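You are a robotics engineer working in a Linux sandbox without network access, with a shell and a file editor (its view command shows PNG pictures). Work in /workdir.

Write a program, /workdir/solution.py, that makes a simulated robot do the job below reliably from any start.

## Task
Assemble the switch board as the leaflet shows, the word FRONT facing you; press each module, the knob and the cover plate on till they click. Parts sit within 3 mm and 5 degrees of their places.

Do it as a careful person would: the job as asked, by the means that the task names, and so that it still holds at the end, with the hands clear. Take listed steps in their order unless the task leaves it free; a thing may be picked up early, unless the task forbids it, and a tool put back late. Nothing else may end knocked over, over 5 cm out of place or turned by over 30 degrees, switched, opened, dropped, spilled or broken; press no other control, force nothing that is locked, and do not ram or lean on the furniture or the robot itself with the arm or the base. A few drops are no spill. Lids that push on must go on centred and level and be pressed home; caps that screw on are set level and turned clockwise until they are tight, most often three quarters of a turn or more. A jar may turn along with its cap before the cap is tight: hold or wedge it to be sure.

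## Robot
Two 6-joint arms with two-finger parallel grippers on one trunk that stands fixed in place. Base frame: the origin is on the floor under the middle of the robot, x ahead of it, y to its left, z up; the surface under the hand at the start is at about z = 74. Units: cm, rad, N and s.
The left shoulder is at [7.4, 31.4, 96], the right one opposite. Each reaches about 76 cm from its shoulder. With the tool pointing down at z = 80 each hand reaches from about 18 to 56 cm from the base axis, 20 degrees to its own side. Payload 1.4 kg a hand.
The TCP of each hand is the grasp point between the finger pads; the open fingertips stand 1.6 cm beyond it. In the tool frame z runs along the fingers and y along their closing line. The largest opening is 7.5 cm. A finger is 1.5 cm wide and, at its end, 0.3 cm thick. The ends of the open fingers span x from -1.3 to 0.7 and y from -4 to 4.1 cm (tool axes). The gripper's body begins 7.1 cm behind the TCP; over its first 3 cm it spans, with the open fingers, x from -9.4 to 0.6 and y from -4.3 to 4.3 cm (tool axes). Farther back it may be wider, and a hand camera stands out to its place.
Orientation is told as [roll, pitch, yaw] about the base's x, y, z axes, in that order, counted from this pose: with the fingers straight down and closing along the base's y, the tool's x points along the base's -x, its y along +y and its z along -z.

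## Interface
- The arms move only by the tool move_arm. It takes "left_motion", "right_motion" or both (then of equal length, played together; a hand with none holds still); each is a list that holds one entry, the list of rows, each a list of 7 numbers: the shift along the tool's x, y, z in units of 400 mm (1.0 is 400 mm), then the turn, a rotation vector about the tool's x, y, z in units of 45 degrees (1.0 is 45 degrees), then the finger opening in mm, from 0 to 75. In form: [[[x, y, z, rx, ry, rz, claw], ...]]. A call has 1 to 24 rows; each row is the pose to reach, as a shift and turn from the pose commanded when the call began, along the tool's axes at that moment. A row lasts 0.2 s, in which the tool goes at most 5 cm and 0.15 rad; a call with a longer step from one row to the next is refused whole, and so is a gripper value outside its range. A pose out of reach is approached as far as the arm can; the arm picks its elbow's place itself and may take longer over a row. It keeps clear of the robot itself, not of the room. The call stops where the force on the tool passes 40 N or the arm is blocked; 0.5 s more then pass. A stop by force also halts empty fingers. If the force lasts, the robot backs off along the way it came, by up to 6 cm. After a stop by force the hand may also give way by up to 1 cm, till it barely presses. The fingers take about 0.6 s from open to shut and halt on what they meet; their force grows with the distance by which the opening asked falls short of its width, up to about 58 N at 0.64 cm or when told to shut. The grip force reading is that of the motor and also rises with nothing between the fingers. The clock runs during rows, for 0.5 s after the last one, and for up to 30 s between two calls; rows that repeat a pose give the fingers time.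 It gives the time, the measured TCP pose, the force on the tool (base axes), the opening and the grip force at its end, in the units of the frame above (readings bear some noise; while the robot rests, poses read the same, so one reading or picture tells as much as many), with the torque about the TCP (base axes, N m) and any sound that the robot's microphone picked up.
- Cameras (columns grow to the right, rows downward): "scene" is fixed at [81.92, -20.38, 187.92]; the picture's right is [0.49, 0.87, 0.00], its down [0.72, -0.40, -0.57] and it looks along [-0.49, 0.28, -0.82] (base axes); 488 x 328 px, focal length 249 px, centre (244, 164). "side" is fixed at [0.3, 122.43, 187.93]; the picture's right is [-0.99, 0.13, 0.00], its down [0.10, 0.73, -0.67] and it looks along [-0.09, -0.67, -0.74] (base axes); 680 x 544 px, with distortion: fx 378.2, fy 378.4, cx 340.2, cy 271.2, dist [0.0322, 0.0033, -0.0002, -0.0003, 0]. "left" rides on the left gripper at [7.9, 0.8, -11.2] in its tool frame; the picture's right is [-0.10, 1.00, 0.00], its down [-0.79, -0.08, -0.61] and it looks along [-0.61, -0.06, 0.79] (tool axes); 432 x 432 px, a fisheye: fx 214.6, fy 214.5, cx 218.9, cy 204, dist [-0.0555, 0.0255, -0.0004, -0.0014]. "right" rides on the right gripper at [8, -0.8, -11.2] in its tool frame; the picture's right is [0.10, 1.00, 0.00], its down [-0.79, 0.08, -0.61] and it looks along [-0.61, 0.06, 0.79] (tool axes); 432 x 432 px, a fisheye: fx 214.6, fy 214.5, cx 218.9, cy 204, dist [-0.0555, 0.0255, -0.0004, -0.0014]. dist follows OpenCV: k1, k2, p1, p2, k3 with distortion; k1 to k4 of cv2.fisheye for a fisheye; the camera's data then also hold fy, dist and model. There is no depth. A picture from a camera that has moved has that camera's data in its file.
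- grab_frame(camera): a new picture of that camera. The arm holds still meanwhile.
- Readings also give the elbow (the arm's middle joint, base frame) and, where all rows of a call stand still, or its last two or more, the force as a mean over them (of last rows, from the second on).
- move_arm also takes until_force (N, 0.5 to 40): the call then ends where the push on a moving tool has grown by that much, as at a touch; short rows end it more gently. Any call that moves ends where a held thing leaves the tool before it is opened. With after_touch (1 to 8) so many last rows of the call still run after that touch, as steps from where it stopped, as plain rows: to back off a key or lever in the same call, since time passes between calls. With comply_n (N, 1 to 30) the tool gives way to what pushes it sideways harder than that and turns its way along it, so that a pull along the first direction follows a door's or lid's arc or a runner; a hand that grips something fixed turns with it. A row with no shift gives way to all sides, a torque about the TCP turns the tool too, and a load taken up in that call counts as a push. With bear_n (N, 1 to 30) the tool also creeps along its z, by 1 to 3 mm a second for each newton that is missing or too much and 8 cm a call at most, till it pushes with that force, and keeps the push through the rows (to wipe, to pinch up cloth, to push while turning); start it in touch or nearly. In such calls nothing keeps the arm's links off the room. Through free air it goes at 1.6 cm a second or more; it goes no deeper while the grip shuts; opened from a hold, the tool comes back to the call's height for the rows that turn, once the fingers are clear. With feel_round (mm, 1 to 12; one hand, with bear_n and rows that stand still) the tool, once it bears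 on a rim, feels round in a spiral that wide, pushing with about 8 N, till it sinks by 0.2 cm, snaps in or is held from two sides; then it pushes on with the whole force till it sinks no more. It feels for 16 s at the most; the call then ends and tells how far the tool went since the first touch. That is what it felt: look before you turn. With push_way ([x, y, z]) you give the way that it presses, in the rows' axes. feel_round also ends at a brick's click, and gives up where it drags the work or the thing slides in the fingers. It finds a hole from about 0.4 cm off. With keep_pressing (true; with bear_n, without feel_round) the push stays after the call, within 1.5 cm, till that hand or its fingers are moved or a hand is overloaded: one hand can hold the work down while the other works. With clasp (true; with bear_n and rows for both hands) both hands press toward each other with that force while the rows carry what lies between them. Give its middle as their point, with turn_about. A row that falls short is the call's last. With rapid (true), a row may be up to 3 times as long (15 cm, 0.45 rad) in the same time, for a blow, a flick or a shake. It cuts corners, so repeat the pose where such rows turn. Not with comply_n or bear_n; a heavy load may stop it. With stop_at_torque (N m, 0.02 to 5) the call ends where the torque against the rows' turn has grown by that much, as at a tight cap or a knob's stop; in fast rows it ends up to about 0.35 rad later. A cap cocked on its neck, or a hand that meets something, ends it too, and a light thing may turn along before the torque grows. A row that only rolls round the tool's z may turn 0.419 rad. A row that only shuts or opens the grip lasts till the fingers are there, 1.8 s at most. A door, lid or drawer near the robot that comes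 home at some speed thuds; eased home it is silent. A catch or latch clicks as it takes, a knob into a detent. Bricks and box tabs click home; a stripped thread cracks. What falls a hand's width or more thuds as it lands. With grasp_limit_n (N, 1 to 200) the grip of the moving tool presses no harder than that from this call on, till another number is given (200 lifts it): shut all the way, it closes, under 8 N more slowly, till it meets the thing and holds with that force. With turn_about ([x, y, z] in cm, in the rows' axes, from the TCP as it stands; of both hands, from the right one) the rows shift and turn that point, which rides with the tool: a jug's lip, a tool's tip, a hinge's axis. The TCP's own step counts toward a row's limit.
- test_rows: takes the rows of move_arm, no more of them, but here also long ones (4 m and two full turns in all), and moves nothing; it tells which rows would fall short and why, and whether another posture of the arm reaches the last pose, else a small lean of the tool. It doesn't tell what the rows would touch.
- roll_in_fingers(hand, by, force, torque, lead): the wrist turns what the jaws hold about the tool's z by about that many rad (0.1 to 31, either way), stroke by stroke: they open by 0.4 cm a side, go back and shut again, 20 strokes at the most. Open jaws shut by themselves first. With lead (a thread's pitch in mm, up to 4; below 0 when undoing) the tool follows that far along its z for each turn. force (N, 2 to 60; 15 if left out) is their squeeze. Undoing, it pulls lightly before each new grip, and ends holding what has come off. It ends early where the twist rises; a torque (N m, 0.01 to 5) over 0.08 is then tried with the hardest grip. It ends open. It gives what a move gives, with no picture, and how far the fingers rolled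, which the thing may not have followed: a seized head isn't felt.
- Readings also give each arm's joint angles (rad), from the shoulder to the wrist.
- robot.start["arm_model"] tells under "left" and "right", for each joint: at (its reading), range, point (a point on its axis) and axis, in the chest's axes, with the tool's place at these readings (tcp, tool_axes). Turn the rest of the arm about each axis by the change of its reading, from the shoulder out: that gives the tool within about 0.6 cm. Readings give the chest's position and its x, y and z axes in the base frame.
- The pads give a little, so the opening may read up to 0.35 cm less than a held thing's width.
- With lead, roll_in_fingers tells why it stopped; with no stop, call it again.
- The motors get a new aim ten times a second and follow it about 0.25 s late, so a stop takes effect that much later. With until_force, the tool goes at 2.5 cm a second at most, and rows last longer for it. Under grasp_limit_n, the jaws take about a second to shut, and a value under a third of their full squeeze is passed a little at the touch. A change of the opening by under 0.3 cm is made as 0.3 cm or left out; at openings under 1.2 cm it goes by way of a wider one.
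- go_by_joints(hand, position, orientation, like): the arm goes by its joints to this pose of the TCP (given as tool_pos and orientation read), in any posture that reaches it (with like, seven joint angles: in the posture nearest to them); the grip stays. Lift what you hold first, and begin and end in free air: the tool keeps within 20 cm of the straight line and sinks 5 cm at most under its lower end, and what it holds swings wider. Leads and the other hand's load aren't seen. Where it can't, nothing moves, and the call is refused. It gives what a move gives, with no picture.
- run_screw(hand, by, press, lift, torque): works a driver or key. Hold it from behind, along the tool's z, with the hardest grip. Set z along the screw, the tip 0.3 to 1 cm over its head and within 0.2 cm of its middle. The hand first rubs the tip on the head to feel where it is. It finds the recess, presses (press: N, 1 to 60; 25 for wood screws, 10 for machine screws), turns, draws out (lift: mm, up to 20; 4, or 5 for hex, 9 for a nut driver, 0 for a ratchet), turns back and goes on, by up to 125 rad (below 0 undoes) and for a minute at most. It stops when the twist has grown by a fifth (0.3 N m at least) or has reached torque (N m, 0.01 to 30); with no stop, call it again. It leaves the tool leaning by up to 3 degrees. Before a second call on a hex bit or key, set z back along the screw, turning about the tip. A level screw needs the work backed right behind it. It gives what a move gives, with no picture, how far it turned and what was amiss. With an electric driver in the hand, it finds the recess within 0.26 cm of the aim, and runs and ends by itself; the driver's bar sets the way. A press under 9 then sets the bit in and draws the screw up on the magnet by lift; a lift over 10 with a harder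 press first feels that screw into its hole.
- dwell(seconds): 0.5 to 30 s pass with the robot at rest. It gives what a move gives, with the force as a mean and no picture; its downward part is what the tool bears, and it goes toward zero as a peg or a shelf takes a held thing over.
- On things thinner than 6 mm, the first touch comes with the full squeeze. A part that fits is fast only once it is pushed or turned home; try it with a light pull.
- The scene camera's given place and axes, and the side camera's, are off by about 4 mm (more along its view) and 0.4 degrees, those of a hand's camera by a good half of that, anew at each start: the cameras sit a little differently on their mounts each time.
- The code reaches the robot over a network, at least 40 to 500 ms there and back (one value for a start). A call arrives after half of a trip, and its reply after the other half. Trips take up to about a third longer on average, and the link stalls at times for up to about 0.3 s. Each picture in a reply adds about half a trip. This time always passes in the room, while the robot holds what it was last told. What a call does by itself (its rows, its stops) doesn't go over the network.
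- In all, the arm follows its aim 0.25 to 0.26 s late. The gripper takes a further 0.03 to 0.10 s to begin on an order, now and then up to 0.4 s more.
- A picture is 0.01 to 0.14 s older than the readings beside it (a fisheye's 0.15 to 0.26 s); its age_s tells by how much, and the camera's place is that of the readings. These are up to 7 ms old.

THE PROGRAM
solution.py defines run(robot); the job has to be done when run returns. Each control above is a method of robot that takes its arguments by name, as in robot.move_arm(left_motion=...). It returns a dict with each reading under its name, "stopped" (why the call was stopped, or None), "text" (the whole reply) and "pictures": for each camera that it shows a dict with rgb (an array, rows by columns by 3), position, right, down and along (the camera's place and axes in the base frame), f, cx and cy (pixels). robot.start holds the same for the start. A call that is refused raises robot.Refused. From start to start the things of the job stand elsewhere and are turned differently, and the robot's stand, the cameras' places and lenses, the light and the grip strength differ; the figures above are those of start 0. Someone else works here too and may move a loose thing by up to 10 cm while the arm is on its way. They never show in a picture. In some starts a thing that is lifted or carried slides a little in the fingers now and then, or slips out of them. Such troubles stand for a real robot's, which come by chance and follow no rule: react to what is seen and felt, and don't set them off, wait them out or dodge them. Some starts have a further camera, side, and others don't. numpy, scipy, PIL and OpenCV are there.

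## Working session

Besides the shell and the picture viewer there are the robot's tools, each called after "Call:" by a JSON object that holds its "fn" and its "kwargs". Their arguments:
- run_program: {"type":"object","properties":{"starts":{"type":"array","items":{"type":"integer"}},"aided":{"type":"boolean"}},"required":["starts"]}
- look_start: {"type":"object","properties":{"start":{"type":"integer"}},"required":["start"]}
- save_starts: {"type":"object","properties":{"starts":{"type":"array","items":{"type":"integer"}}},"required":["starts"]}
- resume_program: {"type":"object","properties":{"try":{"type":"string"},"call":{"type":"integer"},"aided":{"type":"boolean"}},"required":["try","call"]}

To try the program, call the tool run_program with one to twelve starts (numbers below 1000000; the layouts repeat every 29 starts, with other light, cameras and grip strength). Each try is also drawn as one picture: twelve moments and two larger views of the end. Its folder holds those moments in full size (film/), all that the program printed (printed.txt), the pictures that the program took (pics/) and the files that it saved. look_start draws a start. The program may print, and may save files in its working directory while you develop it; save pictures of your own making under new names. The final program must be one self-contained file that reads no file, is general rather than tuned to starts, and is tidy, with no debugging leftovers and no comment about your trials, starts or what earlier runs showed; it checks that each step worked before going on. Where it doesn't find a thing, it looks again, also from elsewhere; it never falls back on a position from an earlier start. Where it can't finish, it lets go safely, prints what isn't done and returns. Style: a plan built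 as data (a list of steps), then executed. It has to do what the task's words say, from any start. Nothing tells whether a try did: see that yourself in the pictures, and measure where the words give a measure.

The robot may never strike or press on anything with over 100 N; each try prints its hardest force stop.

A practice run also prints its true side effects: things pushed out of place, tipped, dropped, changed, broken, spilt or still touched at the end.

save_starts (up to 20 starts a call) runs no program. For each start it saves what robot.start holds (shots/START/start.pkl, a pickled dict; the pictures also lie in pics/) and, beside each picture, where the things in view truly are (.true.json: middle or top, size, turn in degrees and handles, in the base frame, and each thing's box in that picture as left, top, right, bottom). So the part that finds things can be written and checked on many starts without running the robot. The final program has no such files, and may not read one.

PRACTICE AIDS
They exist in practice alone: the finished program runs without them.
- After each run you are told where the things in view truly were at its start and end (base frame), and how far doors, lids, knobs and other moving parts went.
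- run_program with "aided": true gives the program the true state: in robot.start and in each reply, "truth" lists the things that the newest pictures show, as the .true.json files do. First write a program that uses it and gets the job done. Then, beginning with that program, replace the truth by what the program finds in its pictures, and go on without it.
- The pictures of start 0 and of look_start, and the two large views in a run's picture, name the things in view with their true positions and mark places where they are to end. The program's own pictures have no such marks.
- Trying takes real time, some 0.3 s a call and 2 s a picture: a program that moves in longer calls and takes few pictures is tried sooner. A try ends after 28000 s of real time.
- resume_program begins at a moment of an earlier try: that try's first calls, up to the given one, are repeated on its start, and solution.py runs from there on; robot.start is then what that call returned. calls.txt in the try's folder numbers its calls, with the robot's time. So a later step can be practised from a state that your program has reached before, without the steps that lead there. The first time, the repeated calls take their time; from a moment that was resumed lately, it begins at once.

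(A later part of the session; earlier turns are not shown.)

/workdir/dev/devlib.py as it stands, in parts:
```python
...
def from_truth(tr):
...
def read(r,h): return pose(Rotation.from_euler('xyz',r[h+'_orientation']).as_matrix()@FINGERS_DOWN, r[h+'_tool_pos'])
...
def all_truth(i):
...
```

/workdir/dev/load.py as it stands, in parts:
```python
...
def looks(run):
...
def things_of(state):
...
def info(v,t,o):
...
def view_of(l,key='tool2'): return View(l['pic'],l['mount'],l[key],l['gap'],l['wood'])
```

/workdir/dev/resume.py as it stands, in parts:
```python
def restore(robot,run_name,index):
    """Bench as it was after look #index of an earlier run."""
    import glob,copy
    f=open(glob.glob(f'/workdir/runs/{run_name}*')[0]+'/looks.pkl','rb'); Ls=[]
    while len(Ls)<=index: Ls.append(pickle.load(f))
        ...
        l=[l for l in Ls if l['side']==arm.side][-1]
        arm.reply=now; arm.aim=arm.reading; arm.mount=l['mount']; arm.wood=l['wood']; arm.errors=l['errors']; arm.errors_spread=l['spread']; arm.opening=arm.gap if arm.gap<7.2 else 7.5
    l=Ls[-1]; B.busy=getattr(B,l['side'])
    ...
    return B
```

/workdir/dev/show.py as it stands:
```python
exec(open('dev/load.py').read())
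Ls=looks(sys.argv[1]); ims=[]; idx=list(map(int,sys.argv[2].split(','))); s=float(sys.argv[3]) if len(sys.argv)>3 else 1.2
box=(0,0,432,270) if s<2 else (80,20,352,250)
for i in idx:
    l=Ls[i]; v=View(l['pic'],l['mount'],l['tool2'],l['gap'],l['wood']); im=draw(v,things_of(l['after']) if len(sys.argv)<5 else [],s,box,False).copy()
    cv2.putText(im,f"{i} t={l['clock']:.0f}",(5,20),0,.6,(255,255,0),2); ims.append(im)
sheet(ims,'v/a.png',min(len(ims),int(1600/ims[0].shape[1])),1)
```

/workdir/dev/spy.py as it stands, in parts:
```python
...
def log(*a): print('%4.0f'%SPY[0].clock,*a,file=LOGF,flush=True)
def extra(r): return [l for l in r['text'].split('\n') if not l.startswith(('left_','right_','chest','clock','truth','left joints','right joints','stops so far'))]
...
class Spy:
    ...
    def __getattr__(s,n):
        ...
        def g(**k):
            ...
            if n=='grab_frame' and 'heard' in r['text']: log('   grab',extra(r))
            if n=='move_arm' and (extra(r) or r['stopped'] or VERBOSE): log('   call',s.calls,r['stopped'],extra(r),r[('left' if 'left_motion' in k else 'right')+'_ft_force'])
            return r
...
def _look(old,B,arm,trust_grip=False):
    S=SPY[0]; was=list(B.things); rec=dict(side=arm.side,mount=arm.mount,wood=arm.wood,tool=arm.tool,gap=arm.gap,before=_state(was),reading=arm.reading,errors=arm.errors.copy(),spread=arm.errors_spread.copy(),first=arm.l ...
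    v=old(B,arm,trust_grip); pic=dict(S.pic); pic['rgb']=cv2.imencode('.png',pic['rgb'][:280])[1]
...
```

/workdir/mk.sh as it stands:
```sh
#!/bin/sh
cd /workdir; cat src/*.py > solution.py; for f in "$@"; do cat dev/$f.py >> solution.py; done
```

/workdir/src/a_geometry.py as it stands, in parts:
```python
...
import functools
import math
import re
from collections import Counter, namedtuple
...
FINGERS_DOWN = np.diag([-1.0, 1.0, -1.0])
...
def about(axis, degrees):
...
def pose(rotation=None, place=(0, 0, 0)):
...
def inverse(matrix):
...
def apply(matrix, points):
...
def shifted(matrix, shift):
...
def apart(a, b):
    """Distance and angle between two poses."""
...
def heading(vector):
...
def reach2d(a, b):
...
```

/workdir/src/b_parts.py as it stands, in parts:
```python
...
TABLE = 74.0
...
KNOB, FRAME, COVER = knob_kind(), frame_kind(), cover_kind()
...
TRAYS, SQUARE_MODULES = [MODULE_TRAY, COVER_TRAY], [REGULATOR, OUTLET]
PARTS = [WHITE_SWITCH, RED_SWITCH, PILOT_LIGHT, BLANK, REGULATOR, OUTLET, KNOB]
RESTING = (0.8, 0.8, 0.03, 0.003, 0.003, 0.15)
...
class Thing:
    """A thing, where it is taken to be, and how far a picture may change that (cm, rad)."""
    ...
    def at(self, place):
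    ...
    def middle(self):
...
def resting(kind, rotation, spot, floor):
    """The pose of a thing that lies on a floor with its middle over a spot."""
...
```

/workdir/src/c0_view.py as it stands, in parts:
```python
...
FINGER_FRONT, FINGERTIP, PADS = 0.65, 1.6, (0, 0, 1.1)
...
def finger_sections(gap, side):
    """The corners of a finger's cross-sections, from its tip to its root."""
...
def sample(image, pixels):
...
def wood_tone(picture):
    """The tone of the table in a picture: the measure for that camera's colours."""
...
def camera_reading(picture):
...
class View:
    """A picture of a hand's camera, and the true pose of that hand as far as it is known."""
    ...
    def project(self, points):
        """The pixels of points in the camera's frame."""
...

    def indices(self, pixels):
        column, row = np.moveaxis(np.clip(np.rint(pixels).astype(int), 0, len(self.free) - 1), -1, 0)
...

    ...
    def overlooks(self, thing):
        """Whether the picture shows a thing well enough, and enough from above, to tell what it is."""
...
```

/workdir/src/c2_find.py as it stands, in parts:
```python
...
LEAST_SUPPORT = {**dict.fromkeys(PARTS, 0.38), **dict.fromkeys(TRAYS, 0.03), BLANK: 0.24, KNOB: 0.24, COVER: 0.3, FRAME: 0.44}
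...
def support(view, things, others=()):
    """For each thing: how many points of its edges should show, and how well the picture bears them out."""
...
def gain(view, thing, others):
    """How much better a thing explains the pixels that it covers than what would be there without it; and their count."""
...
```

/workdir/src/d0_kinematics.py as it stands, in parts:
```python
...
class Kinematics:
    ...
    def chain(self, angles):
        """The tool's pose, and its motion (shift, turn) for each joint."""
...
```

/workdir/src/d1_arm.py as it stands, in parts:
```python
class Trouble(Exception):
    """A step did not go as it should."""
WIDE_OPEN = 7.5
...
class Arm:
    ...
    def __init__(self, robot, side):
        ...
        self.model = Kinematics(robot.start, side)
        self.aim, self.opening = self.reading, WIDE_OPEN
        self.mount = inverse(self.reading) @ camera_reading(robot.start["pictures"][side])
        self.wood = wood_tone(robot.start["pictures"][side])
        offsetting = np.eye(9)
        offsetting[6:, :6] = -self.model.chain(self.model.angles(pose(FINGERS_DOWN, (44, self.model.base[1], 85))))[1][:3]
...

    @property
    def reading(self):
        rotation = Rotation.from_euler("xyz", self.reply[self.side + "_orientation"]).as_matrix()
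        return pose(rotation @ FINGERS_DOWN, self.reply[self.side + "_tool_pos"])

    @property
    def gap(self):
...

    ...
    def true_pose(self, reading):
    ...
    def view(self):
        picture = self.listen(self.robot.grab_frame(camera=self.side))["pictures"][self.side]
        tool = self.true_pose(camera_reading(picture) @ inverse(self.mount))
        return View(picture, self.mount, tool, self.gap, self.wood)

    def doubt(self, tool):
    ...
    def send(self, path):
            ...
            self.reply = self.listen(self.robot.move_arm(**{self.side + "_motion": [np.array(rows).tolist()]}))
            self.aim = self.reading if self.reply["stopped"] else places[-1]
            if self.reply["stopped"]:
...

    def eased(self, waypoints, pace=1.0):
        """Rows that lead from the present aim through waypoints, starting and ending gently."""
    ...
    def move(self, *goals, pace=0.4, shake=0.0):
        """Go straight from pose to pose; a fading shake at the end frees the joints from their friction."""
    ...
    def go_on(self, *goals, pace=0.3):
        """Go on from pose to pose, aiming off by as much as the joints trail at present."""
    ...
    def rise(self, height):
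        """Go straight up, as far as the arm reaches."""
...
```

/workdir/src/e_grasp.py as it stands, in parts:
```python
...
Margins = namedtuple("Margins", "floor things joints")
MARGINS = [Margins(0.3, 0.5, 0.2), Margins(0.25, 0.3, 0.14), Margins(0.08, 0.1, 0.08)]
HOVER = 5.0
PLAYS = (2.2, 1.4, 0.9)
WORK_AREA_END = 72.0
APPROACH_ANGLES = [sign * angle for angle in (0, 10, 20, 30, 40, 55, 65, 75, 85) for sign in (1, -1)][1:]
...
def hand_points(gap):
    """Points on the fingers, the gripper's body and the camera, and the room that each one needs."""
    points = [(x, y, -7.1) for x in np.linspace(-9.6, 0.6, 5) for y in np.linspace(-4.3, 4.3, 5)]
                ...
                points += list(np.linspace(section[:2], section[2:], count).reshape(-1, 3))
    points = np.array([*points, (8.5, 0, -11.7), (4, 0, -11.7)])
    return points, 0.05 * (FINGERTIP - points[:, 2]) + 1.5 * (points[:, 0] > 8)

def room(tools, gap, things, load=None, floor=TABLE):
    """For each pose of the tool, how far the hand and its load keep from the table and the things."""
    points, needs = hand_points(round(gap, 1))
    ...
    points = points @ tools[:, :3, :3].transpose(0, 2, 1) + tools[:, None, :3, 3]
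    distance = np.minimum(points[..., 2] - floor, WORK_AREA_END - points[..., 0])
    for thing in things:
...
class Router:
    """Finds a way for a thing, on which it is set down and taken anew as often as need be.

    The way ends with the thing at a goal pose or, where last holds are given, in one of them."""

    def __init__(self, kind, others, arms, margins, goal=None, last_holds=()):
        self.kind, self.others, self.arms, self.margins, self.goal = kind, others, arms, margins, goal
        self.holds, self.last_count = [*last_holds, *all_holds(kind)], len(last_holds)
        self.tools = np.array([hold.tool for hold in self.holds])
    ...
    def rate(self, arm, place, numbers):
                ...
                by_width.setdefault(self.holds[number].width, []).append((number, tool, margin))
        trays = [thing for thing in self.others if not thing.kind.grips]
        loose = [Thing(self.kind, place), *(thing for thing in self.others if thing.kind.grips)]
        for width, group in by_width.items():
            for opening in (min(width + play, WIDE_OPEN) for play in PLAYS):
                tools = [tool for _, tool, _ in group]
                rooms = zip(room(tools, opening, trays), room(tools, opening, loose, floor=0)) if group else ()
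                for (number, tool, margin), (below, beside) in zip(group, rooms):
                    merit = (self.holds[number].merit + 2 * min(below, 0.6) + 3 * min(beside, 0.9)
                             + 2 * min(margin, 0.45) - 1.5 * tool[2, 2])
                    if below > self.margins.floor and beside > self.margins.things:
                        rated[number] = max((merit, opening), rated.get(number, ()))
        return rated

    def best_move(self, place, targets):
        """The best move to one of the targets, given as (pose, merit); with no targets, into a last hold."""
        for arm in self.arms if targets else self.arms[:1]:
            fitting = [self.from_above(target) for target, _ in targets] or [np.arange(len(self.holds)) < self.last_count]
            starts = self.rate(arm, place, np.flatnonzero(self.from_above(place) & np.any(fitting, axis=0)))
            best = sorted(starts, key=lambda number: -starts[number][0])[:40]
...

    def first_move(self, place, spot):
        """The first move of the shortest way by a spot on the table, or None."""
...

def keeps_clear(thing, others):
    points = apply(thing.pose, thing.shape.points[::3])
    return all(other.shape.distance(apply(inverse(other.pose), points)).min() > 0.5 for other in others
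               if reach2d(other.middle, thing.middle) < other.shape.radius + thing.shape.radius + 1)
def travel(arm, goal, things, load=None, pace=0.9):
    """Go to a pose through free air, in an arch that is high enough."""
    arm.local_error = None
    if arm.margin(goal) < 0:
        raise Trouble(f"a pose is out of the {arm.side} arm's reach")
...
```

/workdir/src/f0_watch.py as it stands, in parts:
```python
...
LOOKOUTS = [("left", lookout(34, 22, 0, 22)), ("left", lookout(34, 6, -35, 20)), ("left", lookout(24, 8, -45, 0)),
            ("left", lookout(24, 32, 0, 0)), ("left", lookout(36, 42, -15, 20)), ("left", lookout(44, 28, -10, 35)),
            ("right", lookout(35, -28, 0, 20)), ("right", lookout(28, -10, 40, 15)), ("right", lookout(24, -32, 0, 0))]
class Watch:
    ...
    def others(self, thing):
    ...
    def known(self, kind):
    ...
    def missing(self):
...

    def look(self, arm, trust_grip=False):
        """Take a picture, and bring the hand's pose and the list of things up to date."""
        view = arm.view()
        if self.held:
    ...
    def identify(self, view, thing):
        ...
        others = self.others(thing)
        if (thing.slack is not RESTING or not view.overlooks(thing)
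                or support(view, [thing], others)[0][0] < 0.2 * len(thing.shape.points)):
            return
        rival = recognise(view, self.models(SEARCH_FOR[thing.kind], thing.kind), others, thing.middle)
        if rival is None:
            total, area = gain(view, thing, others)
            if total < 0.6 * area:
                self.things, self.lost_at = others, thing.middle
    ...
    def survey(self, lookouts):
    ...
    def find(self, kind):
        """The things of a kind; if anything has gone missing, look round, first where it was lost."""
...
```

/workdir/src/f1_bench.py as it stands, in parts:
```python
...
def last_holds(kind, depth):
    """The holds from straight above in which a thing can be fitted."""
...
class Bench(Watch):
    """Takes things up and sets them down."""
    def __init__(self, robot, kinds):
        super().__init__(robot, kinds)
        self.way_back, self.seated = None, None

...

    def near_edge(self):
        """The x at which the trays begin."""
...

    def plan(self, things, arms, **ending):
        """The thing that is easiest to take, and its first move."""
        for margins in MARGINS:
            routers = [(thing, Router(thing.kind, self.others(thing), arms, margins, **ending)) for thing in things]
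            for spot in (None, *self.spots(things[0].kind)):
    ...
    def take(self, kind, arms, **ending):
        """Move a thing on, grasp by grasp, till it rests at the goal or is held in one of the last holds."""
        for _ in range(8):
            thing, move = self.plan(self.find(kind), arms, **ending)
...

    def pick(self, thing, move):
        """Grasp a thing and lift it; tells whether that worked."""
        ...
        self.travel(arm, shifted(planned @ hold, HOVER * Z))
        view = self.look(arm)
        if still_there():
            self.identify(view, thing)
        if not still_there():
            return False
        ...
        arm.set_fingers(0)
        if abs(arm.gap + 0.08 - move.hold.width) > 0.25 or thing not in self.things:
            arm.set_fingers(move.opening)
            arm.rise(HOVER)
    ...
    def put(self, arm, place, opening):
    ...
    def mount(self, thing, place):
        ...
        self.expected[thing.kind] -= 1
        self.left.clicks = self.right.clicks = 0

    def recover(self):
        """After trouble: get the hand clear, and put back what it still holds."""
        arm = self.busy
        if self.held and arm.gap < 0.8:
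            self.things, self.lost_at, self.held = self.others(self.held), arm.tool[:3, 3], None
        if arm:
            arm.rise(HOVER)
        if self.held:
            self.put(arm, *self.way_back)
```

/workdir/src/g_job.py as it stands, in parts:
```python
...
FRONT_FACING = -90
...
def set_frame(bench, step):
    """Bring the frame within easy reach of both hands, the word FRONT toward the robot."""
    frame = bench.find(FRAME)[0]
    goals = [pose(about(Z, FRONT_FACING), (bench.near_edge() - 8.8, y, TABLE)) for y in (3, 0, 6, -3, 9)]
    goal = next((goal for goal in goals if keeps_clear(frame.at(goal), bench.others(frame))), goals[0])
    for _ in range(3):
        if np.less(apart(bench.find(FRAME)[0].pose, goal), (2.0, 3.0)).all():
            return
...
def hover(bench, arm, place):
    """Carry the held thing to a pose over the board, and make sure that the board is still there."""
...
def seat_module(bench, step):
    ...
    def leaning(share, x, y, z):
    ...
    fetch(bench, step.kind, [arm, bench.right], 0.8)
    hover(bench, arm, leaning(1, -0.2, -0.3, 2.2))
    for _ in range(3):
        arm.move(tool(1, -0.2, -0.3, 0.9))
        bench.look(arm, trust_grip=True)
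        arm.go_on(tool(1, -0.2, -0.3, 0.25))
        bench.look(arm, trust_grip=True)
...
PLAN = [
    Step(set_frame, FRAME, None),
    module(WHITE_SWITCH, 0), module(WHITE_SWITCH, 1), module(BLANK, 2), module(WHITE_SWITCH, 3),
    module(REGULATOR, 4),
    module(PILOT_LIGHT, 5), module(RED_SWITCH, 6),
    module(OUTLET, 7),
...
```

View /workdir/v/a.png

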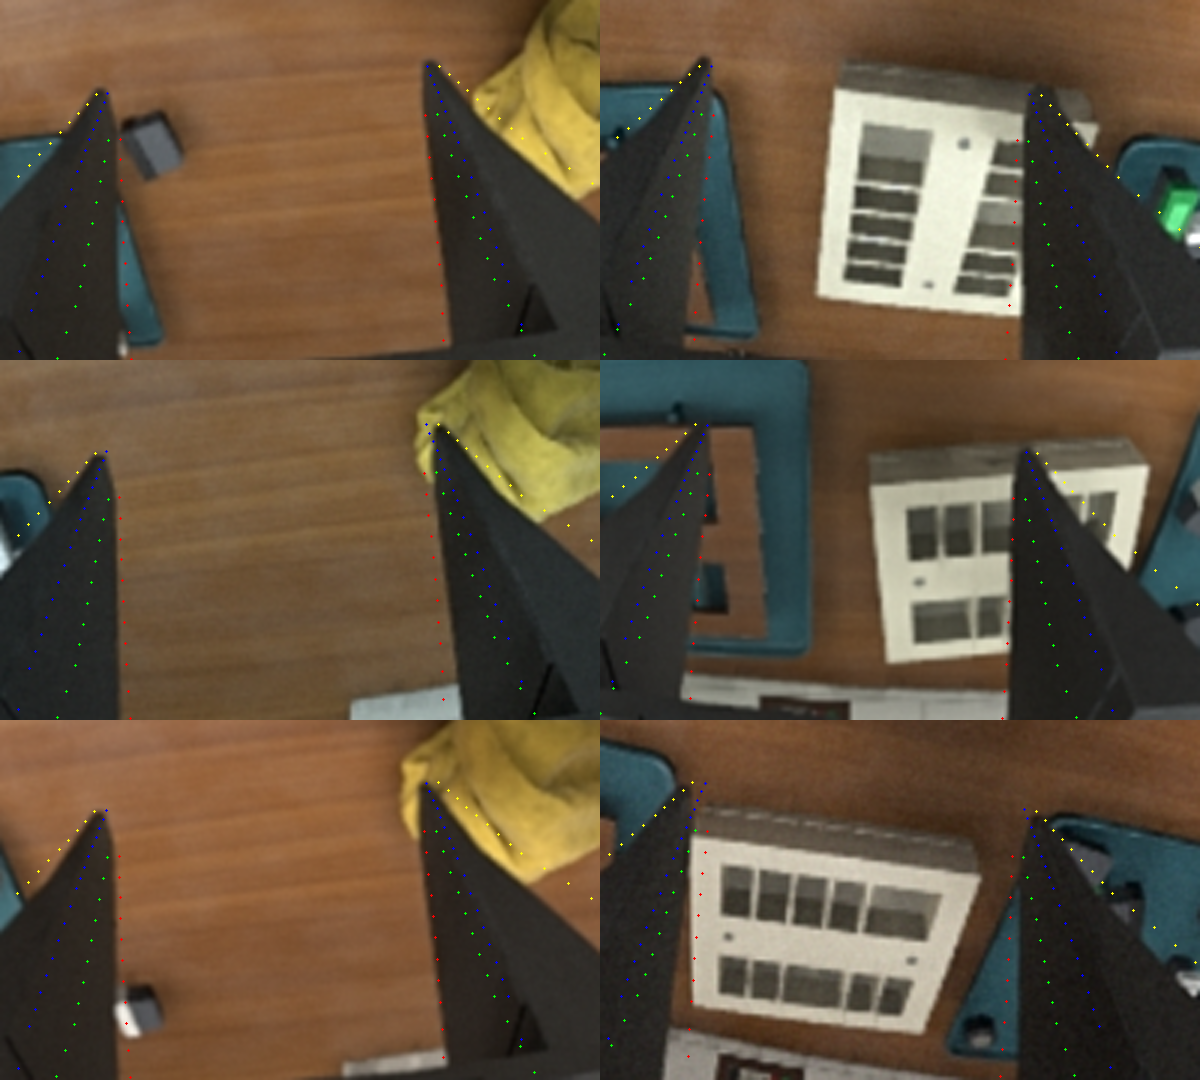

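```bash
cd /workdir && python - <<'EOF'
s=open('/workdir/src/c0_view.py').read()
s=s.replace('''    def indices(self, pixels):''','''    def fingers_aside(self, gap):
        """How far along their closing line the open fingers stand from where the camera's mount has them."""
        shifts, found = np.linspace(-0.8, 0.8, 65), []
        for side in (-1, 1):
            edge = np.linspace(*finger_sections(gap, side)[[0, 2], 0], 24)
            pixels = self.project(apply(inverse(self.mount), edge + shifts[:, None, None] * Y))
            contrast = np.linalg.norm(sample(self.image, pixels + (1, 0)) - sample(self.image, pixels - (1, 0)), axis=2)
            found.append(shifts[np.sqrt(contrast).sum(1).argmax()])
        return np.mean(found)

    def indices(self, pixels):''')
open('/workdir/src/c0_view.py','w').write(s)
EOF
cat > dev/q.py <<'EOF'
exec(open('dev/load.py').read())
import os
for run in ['017','021_start60','021_start61','021_start62','021_start63']:
    Ls=looks(run); txt=open(glob.glob(f'runs/{run}*')[0]+'/log.txt').read()
    ys=[float(m.split()[1]) for m in re.findall(r'True [\d.]+ \[([^\]]*)\]',txt)]
    for side in ('left','right'):
        v=[view_of(l).fingers_aside(l['gap']) for l in Ls[:120] if l['side']==side and l['held'] is None and l['gap']>4]
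        print(run,side,np.array(v[:6]),np.percentile(v,[10,50,90]),'in hand',np.percentile(ys,[10,50,90]) if side=='left' else ys[-1])
EOF
python dev/q.py
```

```text
017 left [-0.16 -0.17 -0.16 -0.16 -0.17 -0.16] [-0.19 -0.17 -0.16] in hand [-0.17 -0.14  0.09]
017 right [-0.39 -0.4 ] [-0.4  -0.39 -0.39] in hand -0.35
021_start60 left [0.2  0.2  0.21 0.21 0.22 0.2 ] [0.18 0.21 0.32] in hand [0.01 0.16 0.2 ]
021_start60 right [-0.11 -0.1 ] [-0.11 -0.11 -0.1 ] in hand 0.07
021_start61 left [0.16 0.16 0.15 0.15 0.15 0.15] [0.14 0.15 0.16] in hand [0.04 0.09 0.15]
021_start61 right [0.09 0.09 0.1 ] [0.09 0.09 0.1 ] in hand 0.08
021_start62 left [0.12 0.12 0.14 0.15 0.15 0.14] [-0.36  0.12  0.14] in hand [0.15 0.15 0.15]
021_start62 right [-0.25  0.03] [-0.22 -0.11 -0.  ] in hand 0.15
021_start63 left [0.03 0.04 0.04 0.05 0.04 0.03] [0.01 0.03 0.06] in hand [-0.04  0.01  0.02]
021_start63 right [-0.14 -0.16] [-0.16 -0.15 -0.14] in hand -0.15
```

```bash
cd /workdir && cat > dev/ed.py <<'EOF'
def sub(name,old,new,count=1):
    import glob
    f=glob.glob(f'/workdir/src/{name}*.py')[0] if '/' not in name else '/workdir/'+name
    s=open(f).read(); assert old in s,(name,old[:60]); open(f,'w').write(s.replace(old,new) if count==0 else s.replace(old,new,count))
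def cut(name,start,end,new):
    import glob
    f=glob.glob(f'/workdir/src/{name}*.py')[0] if '/' not in name else '/workdir/'+name
    s=open(f).read(); a=s.index(start); b=s.index(end,a) if end else len(s); open(f,'w').write(s[:a]+new+s[b:])
EOF
python - <<'EOF'
exec(open('/workdir/dev/ed.py').read())
sub('d1','''        self.mount = inverse(self.reading) @ camera_reading(robot.start["pictures"][side])
        self.wood = wood_tone(robot.start["pictures"][side])
''','''        picture = robot.start["pictures"][side]
        self.given_mount, self.wood = inverse(self.reading) @ camera_reading(picture), wood_tone(picture)
        self.asides = [View(picture, self.given_mount, self.reading, self.gap, self.wood).fingers_aside(self.gap)]
''')
sub('d1','''    @property
    def tool(self):''','''    @property
    def mount(self):
        return shifted(self.given_mount, -np.median(self.asides) * Y)

    @property
    def tool(self):''')
sub('d1','''        tool = self.true_pose(camera_reading(picture) @ inverse(self.mount))
        return View(picture, self.mount, tool, self.gap, self.wood)
''','''        tool = self.true_pose(camera_reading(picture) @ inverse(self.given_mount))
        view = View(picture, self.mount, tool, self.gap, self.wood)
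        if self.opening == WIDE_OPEN:
            self.asides.append(np.median(self.asides) + view.fingers_aside(self.gap))
        return view
''')
cut('d1','''            self.aim = self.reading if self.reply["stopped"]''','    def eased','''            self.aim = places[-1]
            if self.reply["stopped"] or "out of reach" in self.reply["text"]:
                self.aim, self.aim_is_sure = self.reading, False
                raise Trouble(f"the {self.side} arm was stopped short")

    def renew_aim(self):
        """After a stop, tell the robot outright where the hand is to be, as rows count from the commanded pose."""
        if not self.aim_is_sure:
            turns = Rotation.from_matrix(self.aim[:3, :3] @ FINGERS_DOWN).as_euler("xyz")
            with contextlib.suppress(self.robot.Refused):
                self.reply = self.robot.go_by_joints(hand=self.side, position=self.aim[:3, 3].tolist(),
                                                     orientation=turns.tolist(), like=self.reply[self.side + "_joint angles"])
                self.aim_is_sure = True

''')
sub('d1','self.aim, self.opening = self.reading, WIDE_OPEN','self.aim, self.aim_is_sure, self.opening = self.reading, True, WIDE_OPEN')
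sub('e_','''    arm.local_error = None
    if arm.margin(goal) < 0:''','''    arm.renew_aim()
    arm.local_error = None
    if arm.margin(goal) < 0:''')
# body, sweep, tabu
sub('e_','WORK_AREA_END = 72.0','BODY_FRONT, WORK_AREA_END = 17.0, 72.0')
sub('e_','''    points = np.array([*points, (8.5, 0, -11.7), (4, 0, -11.7)])
    return points, 0.05 * (FINGERTIP - points[:, 2]) + 1.5 * (points[:, 0] > 8)''','''    points = np.array([*points, (4, 0, -11.7), CAMERA, WRIST])
    return points, 0.05 * (FINGERTIP - points[:, 2]) + np.r_[np.zeros(len(points) - 2), 1.5, 1.5]''')
sub('e_','HOVER = 5.0\n','HOVER = 5.0\nCAMERA, WRIST = (8.5, 0, -11.7), (-4.4, 0, -16.6)\n')
sub('e_','''"""Points on the fingers, the gripper's body and the camera, and''','''"""Points on the fingers, the gripper's body, the camera and the wrist, and''')
sub('e_','''keep from the table and the things''','''keep from the table, the robot and the things''')
sub('e_','''np.minimum(points[..., 2] - floor, WORK_AREA_END - points[..., 0])''','''np.min([points[..., 2] - floor, points[..., 0] - BODY_FRONT, WORK_AREA_END - points[..., 0]], axis=0)''')
cut('e_','''        trays = [thing for thing in self.others if not thing.kind.grips]''','    def best_move','''        trays = [thing for thing in self.others if not thing.kind.grips]
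        loose = [thing for thing in self.others if thing.kind.grips]
        for width, group in by_width.items():
            tools = [tool for _, tool, _ in group]
            below, beside = room(tools, width, trays), room(tools, width, loose, floor=0)
            for opening in (min(width + play, WIDE_OPEN) for play in PLAYS):
                below = np.minimum(below, room(tools, opening, trays))
                beside = np.minimum(beside, room(tools, opening, loose, floor=0))
                around = np.minimum(beside, room(tools, opening, [Thing(self.kind, place)], floor=0))
                for index in np.flatnonzero((below > self.margins.floor) & (around > self.margins.things)):
                    number, tool, margin = group[index]
                    merit = (self.holds[number].merit + 2 * min(below[index], 0.6) + 3 * min(around[index], 0.9)
                             + 2 * min(margin, 0.45) - 1.5 * tool[2, 2]
                             - 2 * sum(np.less(apart(tool, miss), (2, 35)).all() for miss in self.misses))
                    rated[number] = max((merit, opening), rated.get(number, ()))
        return rated

''')
sub('e_','PLAYS = (2.2, 1.4, 0.9)','PLAYS = (0.9, 1.4, 2.2)')
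sub('e_','def __init__(self, kind, others, arms, margins, goal=None, last_holds=()):','def __init__(self, kind, others, arms, margins, misses, goal=None, last_holds=()):')
sub('e_','''self.margins, self.goal = kind, others, arms, margins, goal
''','''self.margins = kind, others, arms, margins
        self.misses, self.goal = misses, goal
''')
sub('e_','''in one of them."""

    def __init__''','''in one of them.
    Misses are poses of the tool at which a grasp has failed."""

    def __init__''')
sub('f1','self.way_back, self.seated = None, None','self.way_back, self.seated, self.misses = None, None, []')
sub('f1','Router(thing.kind, self.others(thing), arms, margins, **ending)) for thing in things]','Router(thing.kind, self.others(thing), arms, margins, self.misses, **ending))\n                       for thing in things]')
sub('f1','''        if abs(arm.gap + 0.08 - move.hold.width) > 0.25 or thing not in self.things:
''','''        if abs(arm.gap + 0.06 - move.hold.width) > 0.22 or thing not in self.things:
            self.misses.append(arm.tool)
''')
sub('f1','''        self.left.clicks = self.right.clicks = 0
''','''        self.misses, self.left.clicks, self.right.clicks = [], 0, 0
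''')
cut('f1','    def near_edge','    def plan','''    def near_edge(self, y):
        """How far out the table is free of trays, to either side of a y."""
        points = [apply(tray.pose, tray.shape.points) for tray in self.things if tray.kind in TRAYS]
        return min((x for x, side, _ in itertools.chain(*points) if abs(side - y) < 10), default=math.inf)

    def spots(self, kind):
        """Places on the table where a thing may be set down to be taken anew."""
        ys, distance = {FRAME: ((3, 10, -4), 11), COVER: ((-28, -34), 11)}.get(kind, ((30, 37, 23, 44, 50), 8.5))
        spots = [(min(self.near_edge(y) - distance, 34), y) for y in ys]
        return [spot for spot in spots if not self.missing() or self.lost_at is None or reach2d(spot, self.lost_at) > 6]

''')
sub('a_','import math\n','import itertools\nimport math\n')
cut('f1','    def recover',None,'''    def recover(self):
        """After trouble: get the hand clear, and put back what it still holds."""
        arm = self.busy
        if arm:
            arm.rise(HOVER)
            self.check_grip(arm)
        if self.held:
            self.put(arm, *self.way_back)
''')
sub('f0','''    def look(self, arm, trust_grip=False):
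        """Take a picture, and bring the hand's pose and the list of things up to date."""
''','''    def check_grip(self, arm):
        if self.held and arm.gap < 0.7:
            lost, self.held = self.held, None
            self.things, self.lost_at = self.others(lost), arm.tool[:3, 3]
            raise Trouble(f"the {lost.kind.name} slipped out of the fingers")

    def look(self, arm, trust_grip=False):
        """Take a picture, and bring the hand's pose and the list of things up to date."""
        self.check_grip(arm)
''')
cut('g_','    frame = bench.find(FRAME)[0]','    for _ in range(3):','''    frame = bench.find(FRAME)[0]
    goals = [pose(about(Z, FRONT_FACING), (min(bench.near_edge(y) - 8.8, 34), y, TABLE)) for y in (3, 0, 6, -3, 9)]
    goal = max(goals, key=lambda goal: (keeps_clear(frame.at(goal), bench.others(frame)), goal[0, 3] > 30))
''')
sub('g_','(2.0, 3.0)).all():','(2.5, 3.0)).all():')
cut('g_','    hover(bench, arm, leaning','        bench.look(arm, trust_grip=True)\n        if off_place','''    hover(bench, arm, leaning(1, -0.2, -0.4, 2.2))
    for push in (0.35, 0.5, 0.65):
        arm.move(tool(1, -0.2, -0.4, 0.9))
        bench.look(arm, trust_grip=True)
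        arm.go_on(tool(1, -0.2, -0.4, 0.25))
        bench.look(arm, trust_grip=True)
        arm.go_on(tool(1, -0.2, -0.4, -0.4), tool(1, push, push, -0.6), tool(0, push, push, -0.9), tool(0, -0.075, -0.06, -1.3),
                  pace=0.12)
''')
sub('dev/resume.py',"arm.mount=l['mount']","arm.given_mount=l.get('given',l['mount']); arm.asides=[(arm.given_mount-l['mount'])[1,3]]")
sub('dev/spy.py',"mount=arm.mount,","mount=arm.mount,given=arm.given_mount,")
EOF
cat > dev/plantest.py <<'EOF'
exec(open('dev/load.py').read())
class R: pass
def tiltof(M): return round(math.degrees(math.asin(M[2,0])))
for st in map(int,sys.argv[1:]):
    r=R(); r.start=pickle.load(open(f'shots/{st}/start.pkl','rb')); B=Bench(r,[s.kind for s in PLAN])
    B.things=from_truth(all_truth(st)); out=[]; t0=time.time()
    def route(kind,arms,**kw):
        o=''
        for k in range(5):
            try: t,mv=B.plan(B.known(kind),arms,**kw)
            except Trouble: return B.known(kind)[0],o+'FAIL'
            o+=f'{mv.arm.side[0]}{tiltof(t.pose@mv.hold.tool)}'+('!' if mv.merit<(10 if mv.target is not None else 5) else '')
            if mv.target is None: return t,o
            t.pose=mv.target
            if mv.target is kw.get('goal'): return t,o
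        return t,o+'LOOP'
    fr=B.board
    goals=[pose(about(Z,-90),(min(B.near_edge(y)-8.8,34),y,TABLE)) for y in (3,0,6,-3,9)]
    goal=max(goals,key=lambda g:(keeps_clear(fr.at(g),B.others(fr)),g[0,3]>30))
    out.append('F%s:'%goal[:2,3].round()+route(FRAME,[B.left,B.right],goal=goal)[1])
    for s in PLAN[1:]:
        t,o=route(s.kind,[B.right] if s.kind is COVER else [B.left,B.right],last_holds=last_holds(s.kind,{KNOB:.3,COVER:.1}.get(s.kind,.8)))
        out.append(s.kind.name[:2]+':'+o); B.mount(t,s.place)
    print(st,' '.join(o for o in out if '!' in o or 'FAIL' in o or 'LOOP' in o or ':r' in o and o[:2]!='co' or o[0]=='F'),'%.0fs'%(time.time()-t0),flush=True)
EOF
export OMP_NUM_THREADS=1; (timeout 560 python dev/plantest.py $(seq 0 14) > v/p1.txt 2>&1 &  timeout 560 python dev/plantest.py $(seq 15 28) > v/p2.txt 2>&1; wait); cat v/p1.txt v/p2.txt
```

```text
0 F[34.  3.]:l-30! 6s
1 F[34.  3.]:l-20! 2s
2 F[34. -3.]:r-10! 4s
3 F[31.  3.]:r-10l-10! 7s
4 F[31.  3.]:r-20! 9s
5 F[34.  3.]:r-10l-10! 5s
6 F[31.  3.]:r-20l-10! wh:l30!l0 3s
7 F[34.  3.]:r-20! 6s
8 F[34.  3.]:r-10l-10! 5s
9 F[34.  3.]:l-20! 3s
10 F[32.  3.]:r-20! 3s
11 F[34.  3.]:l-20! 3s
12 F[31.  3.]:l-20! 4s
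13 F[34.  3.]:l-20! 2s
14 F[34.  3.]:l-20! 4s
15 F[34.  3.]:l-30! 10s
16 F[34.  3.]:r-20l-10! 4s
17 F[34.  3.]:l-20! 1s
18 F[31.  3.]:r-20l-10! 4s
19 F[34.  3.]:r-20! 3s
20 F[31.  3.]:r-20! 3s
21 F[31.  3.]:l-20! 3s
22 F[31.  3.]:r-10! pi:FAIL 9s
23 F[32.  3.]:l-20! 1s
24 F[31.  3.]:l-20! 9s
25 F[31.  3.]:r-20! 5s
26 F[34.  3.]:l-10l-20! 14s
27 F[31.  3.]:r-10! kn:l-40!l0 7s
28 F[31.  3.]:l-20! 1s
```

```bash
cd /workdir && cat > dev/q.py <<'EOF'
exec(open('dev/load.py').read())
for st in range(29):
    th=from_truth(all_truth(st)); print(st,len(th),[t.middle[:2].round(0).tolist() for t in th if t.kind in TRAYS],end='; ')
print()
for t in from_truth(all_truth(22)): print(t.kind.name,t.middle.round(1),t.pose[2,:3].round(1),round(heading(t.pose[:3,1])))
EOF
python dev/q.py
```

```text
0 15 [[52.0, -20.0], [53.0, 32.0]]; 1 14 [[52.0, -29.0]]; 2 14 [[53.0, -33.0]]; 3 15 [[52.0, -38.0], [53.0, 12.0]]; 4 15 [[53.0, -24.0], [52.0, 25.0]]; 5 14 [[54.0, -40.0]]; 6 15 [[53.0, -37.0], [53.0, 17.0]]; 7 14 [[53.0, -33.0]]; 8 14 [[52.0, -34.0]]; 9 14 [[58.0, -24.0]]; 10 15 [[53.0, 21.0], [53.0, -31.0]]; 11 14 [[52.0, -29.0]]; 12 15 [[52.0, -28.0], [53.0, 22.0]]; 13 14 [[53.0, -31.0]]; 14 14 [[52.0, -27.0]]; 15 15 [[53.0, -22.0], [53.0, 32.0]]; 16 13 []; 17 14 [[52.0, -21.0]]; 18 15 [[52.0, -31.0], [53.0, 22.0]]; 19 14 [[57.0, -31.0]]; 20 15 [[53.0, -29.0], [52.0, 21.0]]; 21 15 [[53.0, -26.0], [53.0, 25.0]]; 22 15 [[53.0, -37.0], [53.0, 17.0]]; 23 15 [[52.0, -30.0], [53.0, 24.0]]; 24 15 [[53.0, -33.0], [53.0, 17.0]]; 25 14 [[53.0, 22.0]]; 26 15 [[53.0, 27.0], [52.0, -23.0]]; 27 15 [[53.0, -39.0], [53.0, 12.0]]; 28 15 [[52.0, -26.0], [53.0, 22.0]]; 
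frame [ 53.5 -10.2  76. ] [0. 0. 1.] -106
white switch [52.8 19.8 76. ] [0. 0. 1.] 0
white switch [40.2 32.3 75.1] [1.  0.  0.1] 6
blank [44.5  5.7 75.4] [1.  0.  0.1] -177
white switch [52.8  7.8 76. ] [0. 0. 1.] 0
fan regulator [61.  24.8 76.5] [0. 0. 1.] 0
pilot light [61.7 11.4 75.4] [1.  0.  0.1] 1
red switch [49.6 12.2 75.5] [1.  0.  0.1] -174
outlet [61.  16.3 76. ] [0. 0. 1.] 0
white switch [45.4 16.2 75.5] [1.  0.  0.1] 30
blank [49.7 27.8 75.4] [1.  0.  0.1] 167
knob [61.   7.8 75.2] [0. 0. 1.] 0
cover [ 53.3 -36.6  76.6] [0. 0. 1.] 2
cover tray [ 53.3 -36.6  74.7] [0. 0. 1.] 2
module tray [52.8 16.8 74.7] [0. 0. 1.] 0
```

```bash
cd /workdir && cat > dev/q.py <<'EOF'
exec(open('dev/load.py').read())
def pr(run,idx,name):
    Ls=looks(run)
    for i in idx: print(run,i,[(t.middle.round(1),round(heading(t.pose[:3,0]))) for t in things_of(Ls[i]['after']) if t.kind.name==name],'tool',Ls[i]['tool2'][:3,3].round(0))
pr('021_start61',[11,14],'frame'); pr('021_start62',[7,8,9,10,11,12],'frame'); pr('021_start60',[5,6,7,8],'frame'); pr('021_start63',[116,117,118],'outlet'); pr('021_start61',[124,125,126,136,137],'outlet')
EOF
python dev/q.py; python dev/show.py 021_start61 4,113,119,125 0.9
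```

```text
021_start61 11 [(array([26.6,  3.1, 76. ]), 0)] tool [31. 10. 83.]
021_start61 14 [(array([27.2, -6.7, 76. ]), 0)] tool [36. -3. 93.]
021_start62 7 [(array([56.9, -0.3, 76. ]), 173)] tool [50. -2. 84.]
021_start62 8 [(array([56.9, -0.3, 76. ]), 173)] tool [49. -3. 81.]
021_start62 9 [(array([56.9, -0.3, 76. ]), 173)] tool [49. -3. 79.]
021_start62 10 [(array([56.9, -0.3, 76. ]), 173)] tool [49. -3. 78.]
021_start62 11 [(array([50.6,  0.4, 76.1]), 173)] tool [49. -3. 83.]
021_start62 12 [(array([49.9,  0.3, 76.1]), 173)] tool [43. -2. 83.]
021_start60 5 [(array([53.2, -7.9, 76. ]), 99)] tool [36. -4. 92.]
021_start60 6 [(array([53.2, -8.1, 76. ]), 99)] tool [48. -1. 83.]
021_start60 7 [(array([53.2, -7.9, 76. ]), -81)] tool [ 47. -10.  84.]
021_start60 8 [(array([53.1, -7.9, 76. ]), -81)] tool [47. -9. 82.]
021_start63 116 [(array([61.6, 11.5, 76. ]), -90)] tool [29.  6. 85.]
021_start63 117 [(array([59.5, 19.4, 76. ]), -82)] tool [61. 11. 83.]
021_start63 118 [(array([59.5, 19.4, 76. ]), -82)] tool [59. 19. 83.]
021_start61 124 [(array([60.6, 11.3, 76. ]), -91)] tool [29. 29. 82.]
021_start61 125 [(array([63.5,  8.5, 76. ]), -100)] tool [56. 26. 96.]
021_start61 126 [(array([63.5,  8.5, 76. ]), -100)] tool [29. 30. 82.]
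021_start61 136 [(array([63.7,  8.6, 76. ]), -101)] tool [55.  4. 81.]
021_start61 137 [(array([63.6,  8.6, 76. ]), -101)] tool [55.  4. 77.]
```

View /workdir/v/a.png

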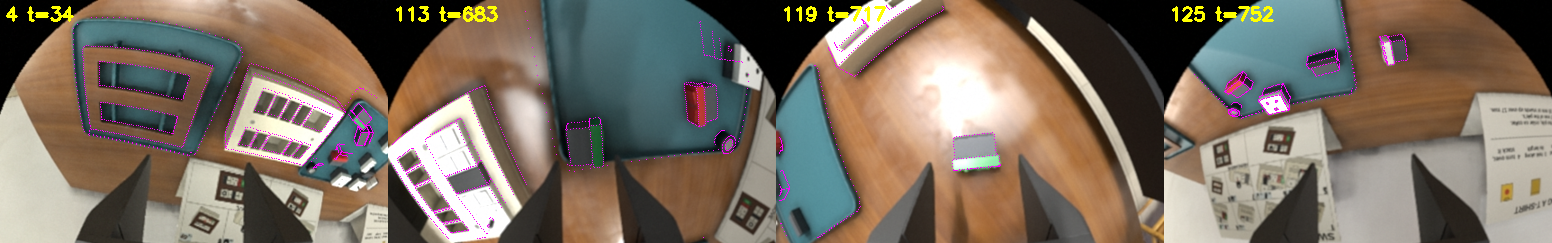

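```bash
cd /workdir && cat > dev/q.py <<'EOF'
exec(open('dev/load.py').read())
Ls=looks('021_start62')
for i in range(7,13):
    l=Ls[i]; th=things_of(l['after']); t=[t for t in th if t.kind is FRAME][0]; print(i,info(view_of(l),t,[x for x in th if x is not t]))
# support of the picked thing in the three looks of each pick
for run in ['017','021_start60','021_start61','021_start63']:
    Ls=looks(run); txt=open(glob.glob(f'runs/{run}*')[0]+'/log.txt').read(); R={}
    for m in re.finditer(r'pick\? ([a-z ]+) \[([^\]]*)\].*#(\d+) call \d+\n(?:.*look.*\n)* *\d+ +True',txt):
        n=int(m.group(3))
        for k in range(3):
            l=Ls[n+k]; th=things_of(l['after']); p=np.array(m.group(2).split(),float); t=min(th,key=lambda t:np.linalg.norm(t.middle-p)); o=[x for x in th if x is not t]; v=view_of(l)
            g,a=gain(v,t,o); R.setdefault(t.kind.name,[]).append((support(v,[t],o)[1][0],g/max(a,1)))
    print(run,{k:np.min(v,0).round(2).tolist() for k,v in R.items()})
EOF
python dev/q.py
```

```text
7 frame@[56.9 -0.3 76. ] up[ 0. -0.  1.] sup 0.07 gain 1.06 area 32352 share 0.91 rating 5688
8 frame@[56.9 -0.3 76. ] up[ 0. -0.  1.] sup 0.08 gain 1.48 area 35152 share 0.79 rating 9482
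9 frame@[56.9 -0.3 76. ] up[ 0. -0.  1.] sup 0.12 gain 1.70 area 40320 share 0.75 rating 14901
10 frame@[56.9 -0.3 76. ] up[ 0. -0.  1.] sup 0.20 gain 1.91 area 42992 share 0.73 rating 24677
11 frame@[50.6  0.4 76.1] up[-0.  0.  1.] sup 0.86 gain 3.32 area 38975 share 0.91 rating 123911
12 frame@[49.9  0.3 76.1] up[-0.  0.  1.] sup 0.92 gain 3.45 area 32704 share 0.86 rating 115297
017 {'frame': [0.87, 3.32], 'white switch': [0.4, 2.73], 'blank': [0.32, 2.81], 'fan regulator': [0.58, 2.73], 'pilot light': [0.7, 3.11], 'red switch': [0.66, 2.53], 'outlet': [0.55, 2.61], 'knob': [0.51, 2.24], 'cover': [0.45, 2.62]}
021_start60 {'frame': [0.82, 3.32], 'white switch': [0.5, 2.78], 'blank': [0.25, 2.35], 'fan regulator': [0.58, 3.07], 'pilot light': [0.51, 2.91], 'red switch': [0.56, 2.89], 'outlet': [0.58, 2.51], 'knob': [0.2, 2.58]}
021_start61 {'frame': [0.04, 0.95], 'white switch': [0.55, 2.94], 'blank': [0.39, 2.96], 'fan regulator': [0.59, 2.94], 'pilot light': [0.49, 2.61], 'red switch': [0.4, 1.28]}
021_start63 {'frame': [0.76, 2.95], 'white switch': [0.31, 2.34], 'blank': [0.36, 2.86], 'fan regulator': [0.48, 2.55], 'pilot light': [0.63, 2.8], 'red switch': [0.53, 2.56], 'outlet': [0.61, 2.74], 'knob': [0.6, 2.62], 'cover': [0.41, 2.77]}
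```

```bash
cd /workdir && python - <<'EOF'
exec(open('/workdir/dev/ed.py').read())
sub('f0','''        if (thing.slack is not RESTING or not view.overlooks(thing)
                or support(view, [thing], others)[0][0] < 0.2 * len(thing.shape.points)):
            return
''','''        (count,), (supported,) = support(view, [thing], others)
        if thing.slack is not RESTING or not view.overlooks(thing) or count < 0.2 * len(thing.shape.points):
            return
''')
sub('f0','if total < 0.6 * area:','if total < 0.6 * area or supported < 0.55 * LEAST_SUPPORT[thing.kind]:')
sub('e_','''Margins(0.08, 0.1, 0.08)]
''','''Margins(0.08, 0.1, 0.08)]
GRAZING = Margins(-0.2, -0.15, 0.05)
''')
cut('e_','    def first_move','def keeps_clear','''    def stations(self, rest, spot):
        """The free poses of the thing at a spot on the table, in one of its rests."""
        places = [resting(self.kind, about(Z, yaw) @ rest, spot, TABLE) for yaw in range(0, 360, 30)]
        return [place for place in places if keeps_clear(Thing(self.kind, place), self.others)]

    def first_move(self, place, spot):
        """The first move of the shortest way by a spot on the table, or None."""
        targets, rests = [] if self.goal is None else [(self.goal, 0)], self.kind.rests
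        while not (move := self.best_move(place, targets)) and spot:
            onward = [[(station, step.merit) for station in self.stations(rest, spot)
                       if (step := self.best_move(station, targets))] for rest in rests]
            targets, rests = sum(onward, []), [rest for rest, found in zip(rests, onward) if not found]
            if not targets:
                return None
        return move


''')
cut('f1','    def plan','    def pick','''    def plan(self, things, arms, levels, **ending):
        """The thing that is easiest to take and its first move, or None."""
        for margins in levels:
            routers = [Router(thing.kind, self.others(thing), arms, margins, self.misses, **ending) for thing in things]
            for spot in (None, *self.spots(things[0].kind)):
                moves = [(thing, move) for thing, router in zip(things, routers)
                         if (move := router.first_move(thing.pose, spot))]
                if moves:
                    return max(moves, key=lambda entry: entry[1].merit)
        return None

    def make_room(self, thing):
        """A part near a thing and the move that takes it out of the way, or None."""
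        parts = [(thing.shape.distance(apply(inverse(thing.pose), part.middle)), part)
                 for part in self.others(thing) if part.kind in PARTS]
        for distance, part in sorted(parts, key=lambda entry: entry[0]):
            for margins, spot in itertools.product(MARGINS, self.spots(part.kind)[::-1]):
                if distance < 7 and reach2d(spot, thing.middle) > thing.shape.radius + 9:
                    router = Router(part.kind, self.others(part), [self.left], margins, self.misses)
                    stations = [(station, 0) for rest in part.kind.rests for station in router.stations(rest, spot)]
                    if stations and (move := router.best_move(part.pose, stations)):
                        return part, move
        return None

    def take(self, kind, arms, **ending):
        """Move a thing on, grasp by grasp, till it rests at the goal or is held in one of the last holds."""
        for _ in range(8):
            things = self.find(kind)
            planned = (self.plan(things, arms, MARGINS, **ending) or self.make_room(things[0])
                       or self.plan(things, arms, [GRAZING], **ending))
            if not planned:
                self.survey(LOOKOUTS[:2])
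                raise Trouble(f"there is no way to take the {kind.name}")
            thing, move = planned
            if self.pick(thing, move):
                if move.target is None:
                    return
                self.put(move.arm, move.target, move.opening)
                if move.target is ending.get("goal"):
                    return
        raise Trouble(f"the {kind.name} could not be got hold of")

''')
sub('f1','''        self.look(arm)
        arm.move(shifted(place, -0.35''','''        self.look(arm)
        if place is not self.way_back[0] and not keeps_clear(thing.at(place), self.others(thing), 0):
            raise Trouble(f"the place for the {thing.kind.name} is not free")
        arm.move(shifted(place, -0.35''')
sub('e_','def keeps_clear(thing, others):','def keeps_clear(thing, others, margin=0.5):')
sub('e_','.min() > 0.5 for other','.min() > margin for other')
sub('dev/plantest.py','''            try: t,mv=B.plan(B.known(kind),arms,**kw)
            except Trouble: return B.known(kind)[0],o+'FAIL'
''','''            p=B.plan(B.known(kind),arms,MARGINS,**kw) or B.make_room(B.known(kind)[0]) or B.plan(B.known(kind),arms,[GRAZING],**kw)
            if not p: return B.known(kind)[0],o+'FAIL'
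            t,mv=p
            if t.kind is not kind: o+='(!%s%s)'%(t.kind.name,mv.target[:2,3].round())
''')
sub('dev/plantest.py','range(5)','range(8)')
sub('dev/spy.py',"log('   call',s.calls,r['stopped'],extra(r)","log('   call',s.calls,r['stopped'],[x[:230] for x in extra(r)]")
EOF
python dev/plantest.py 22 6; ./mk.sh spy
```

```text
22 F[31.  3.]:r-10! pi:(!outlet[34. 50.])l-30!FAIL 21s
6 F[31.  3.]:r-20l-10! wh:l30!l0 3s
```

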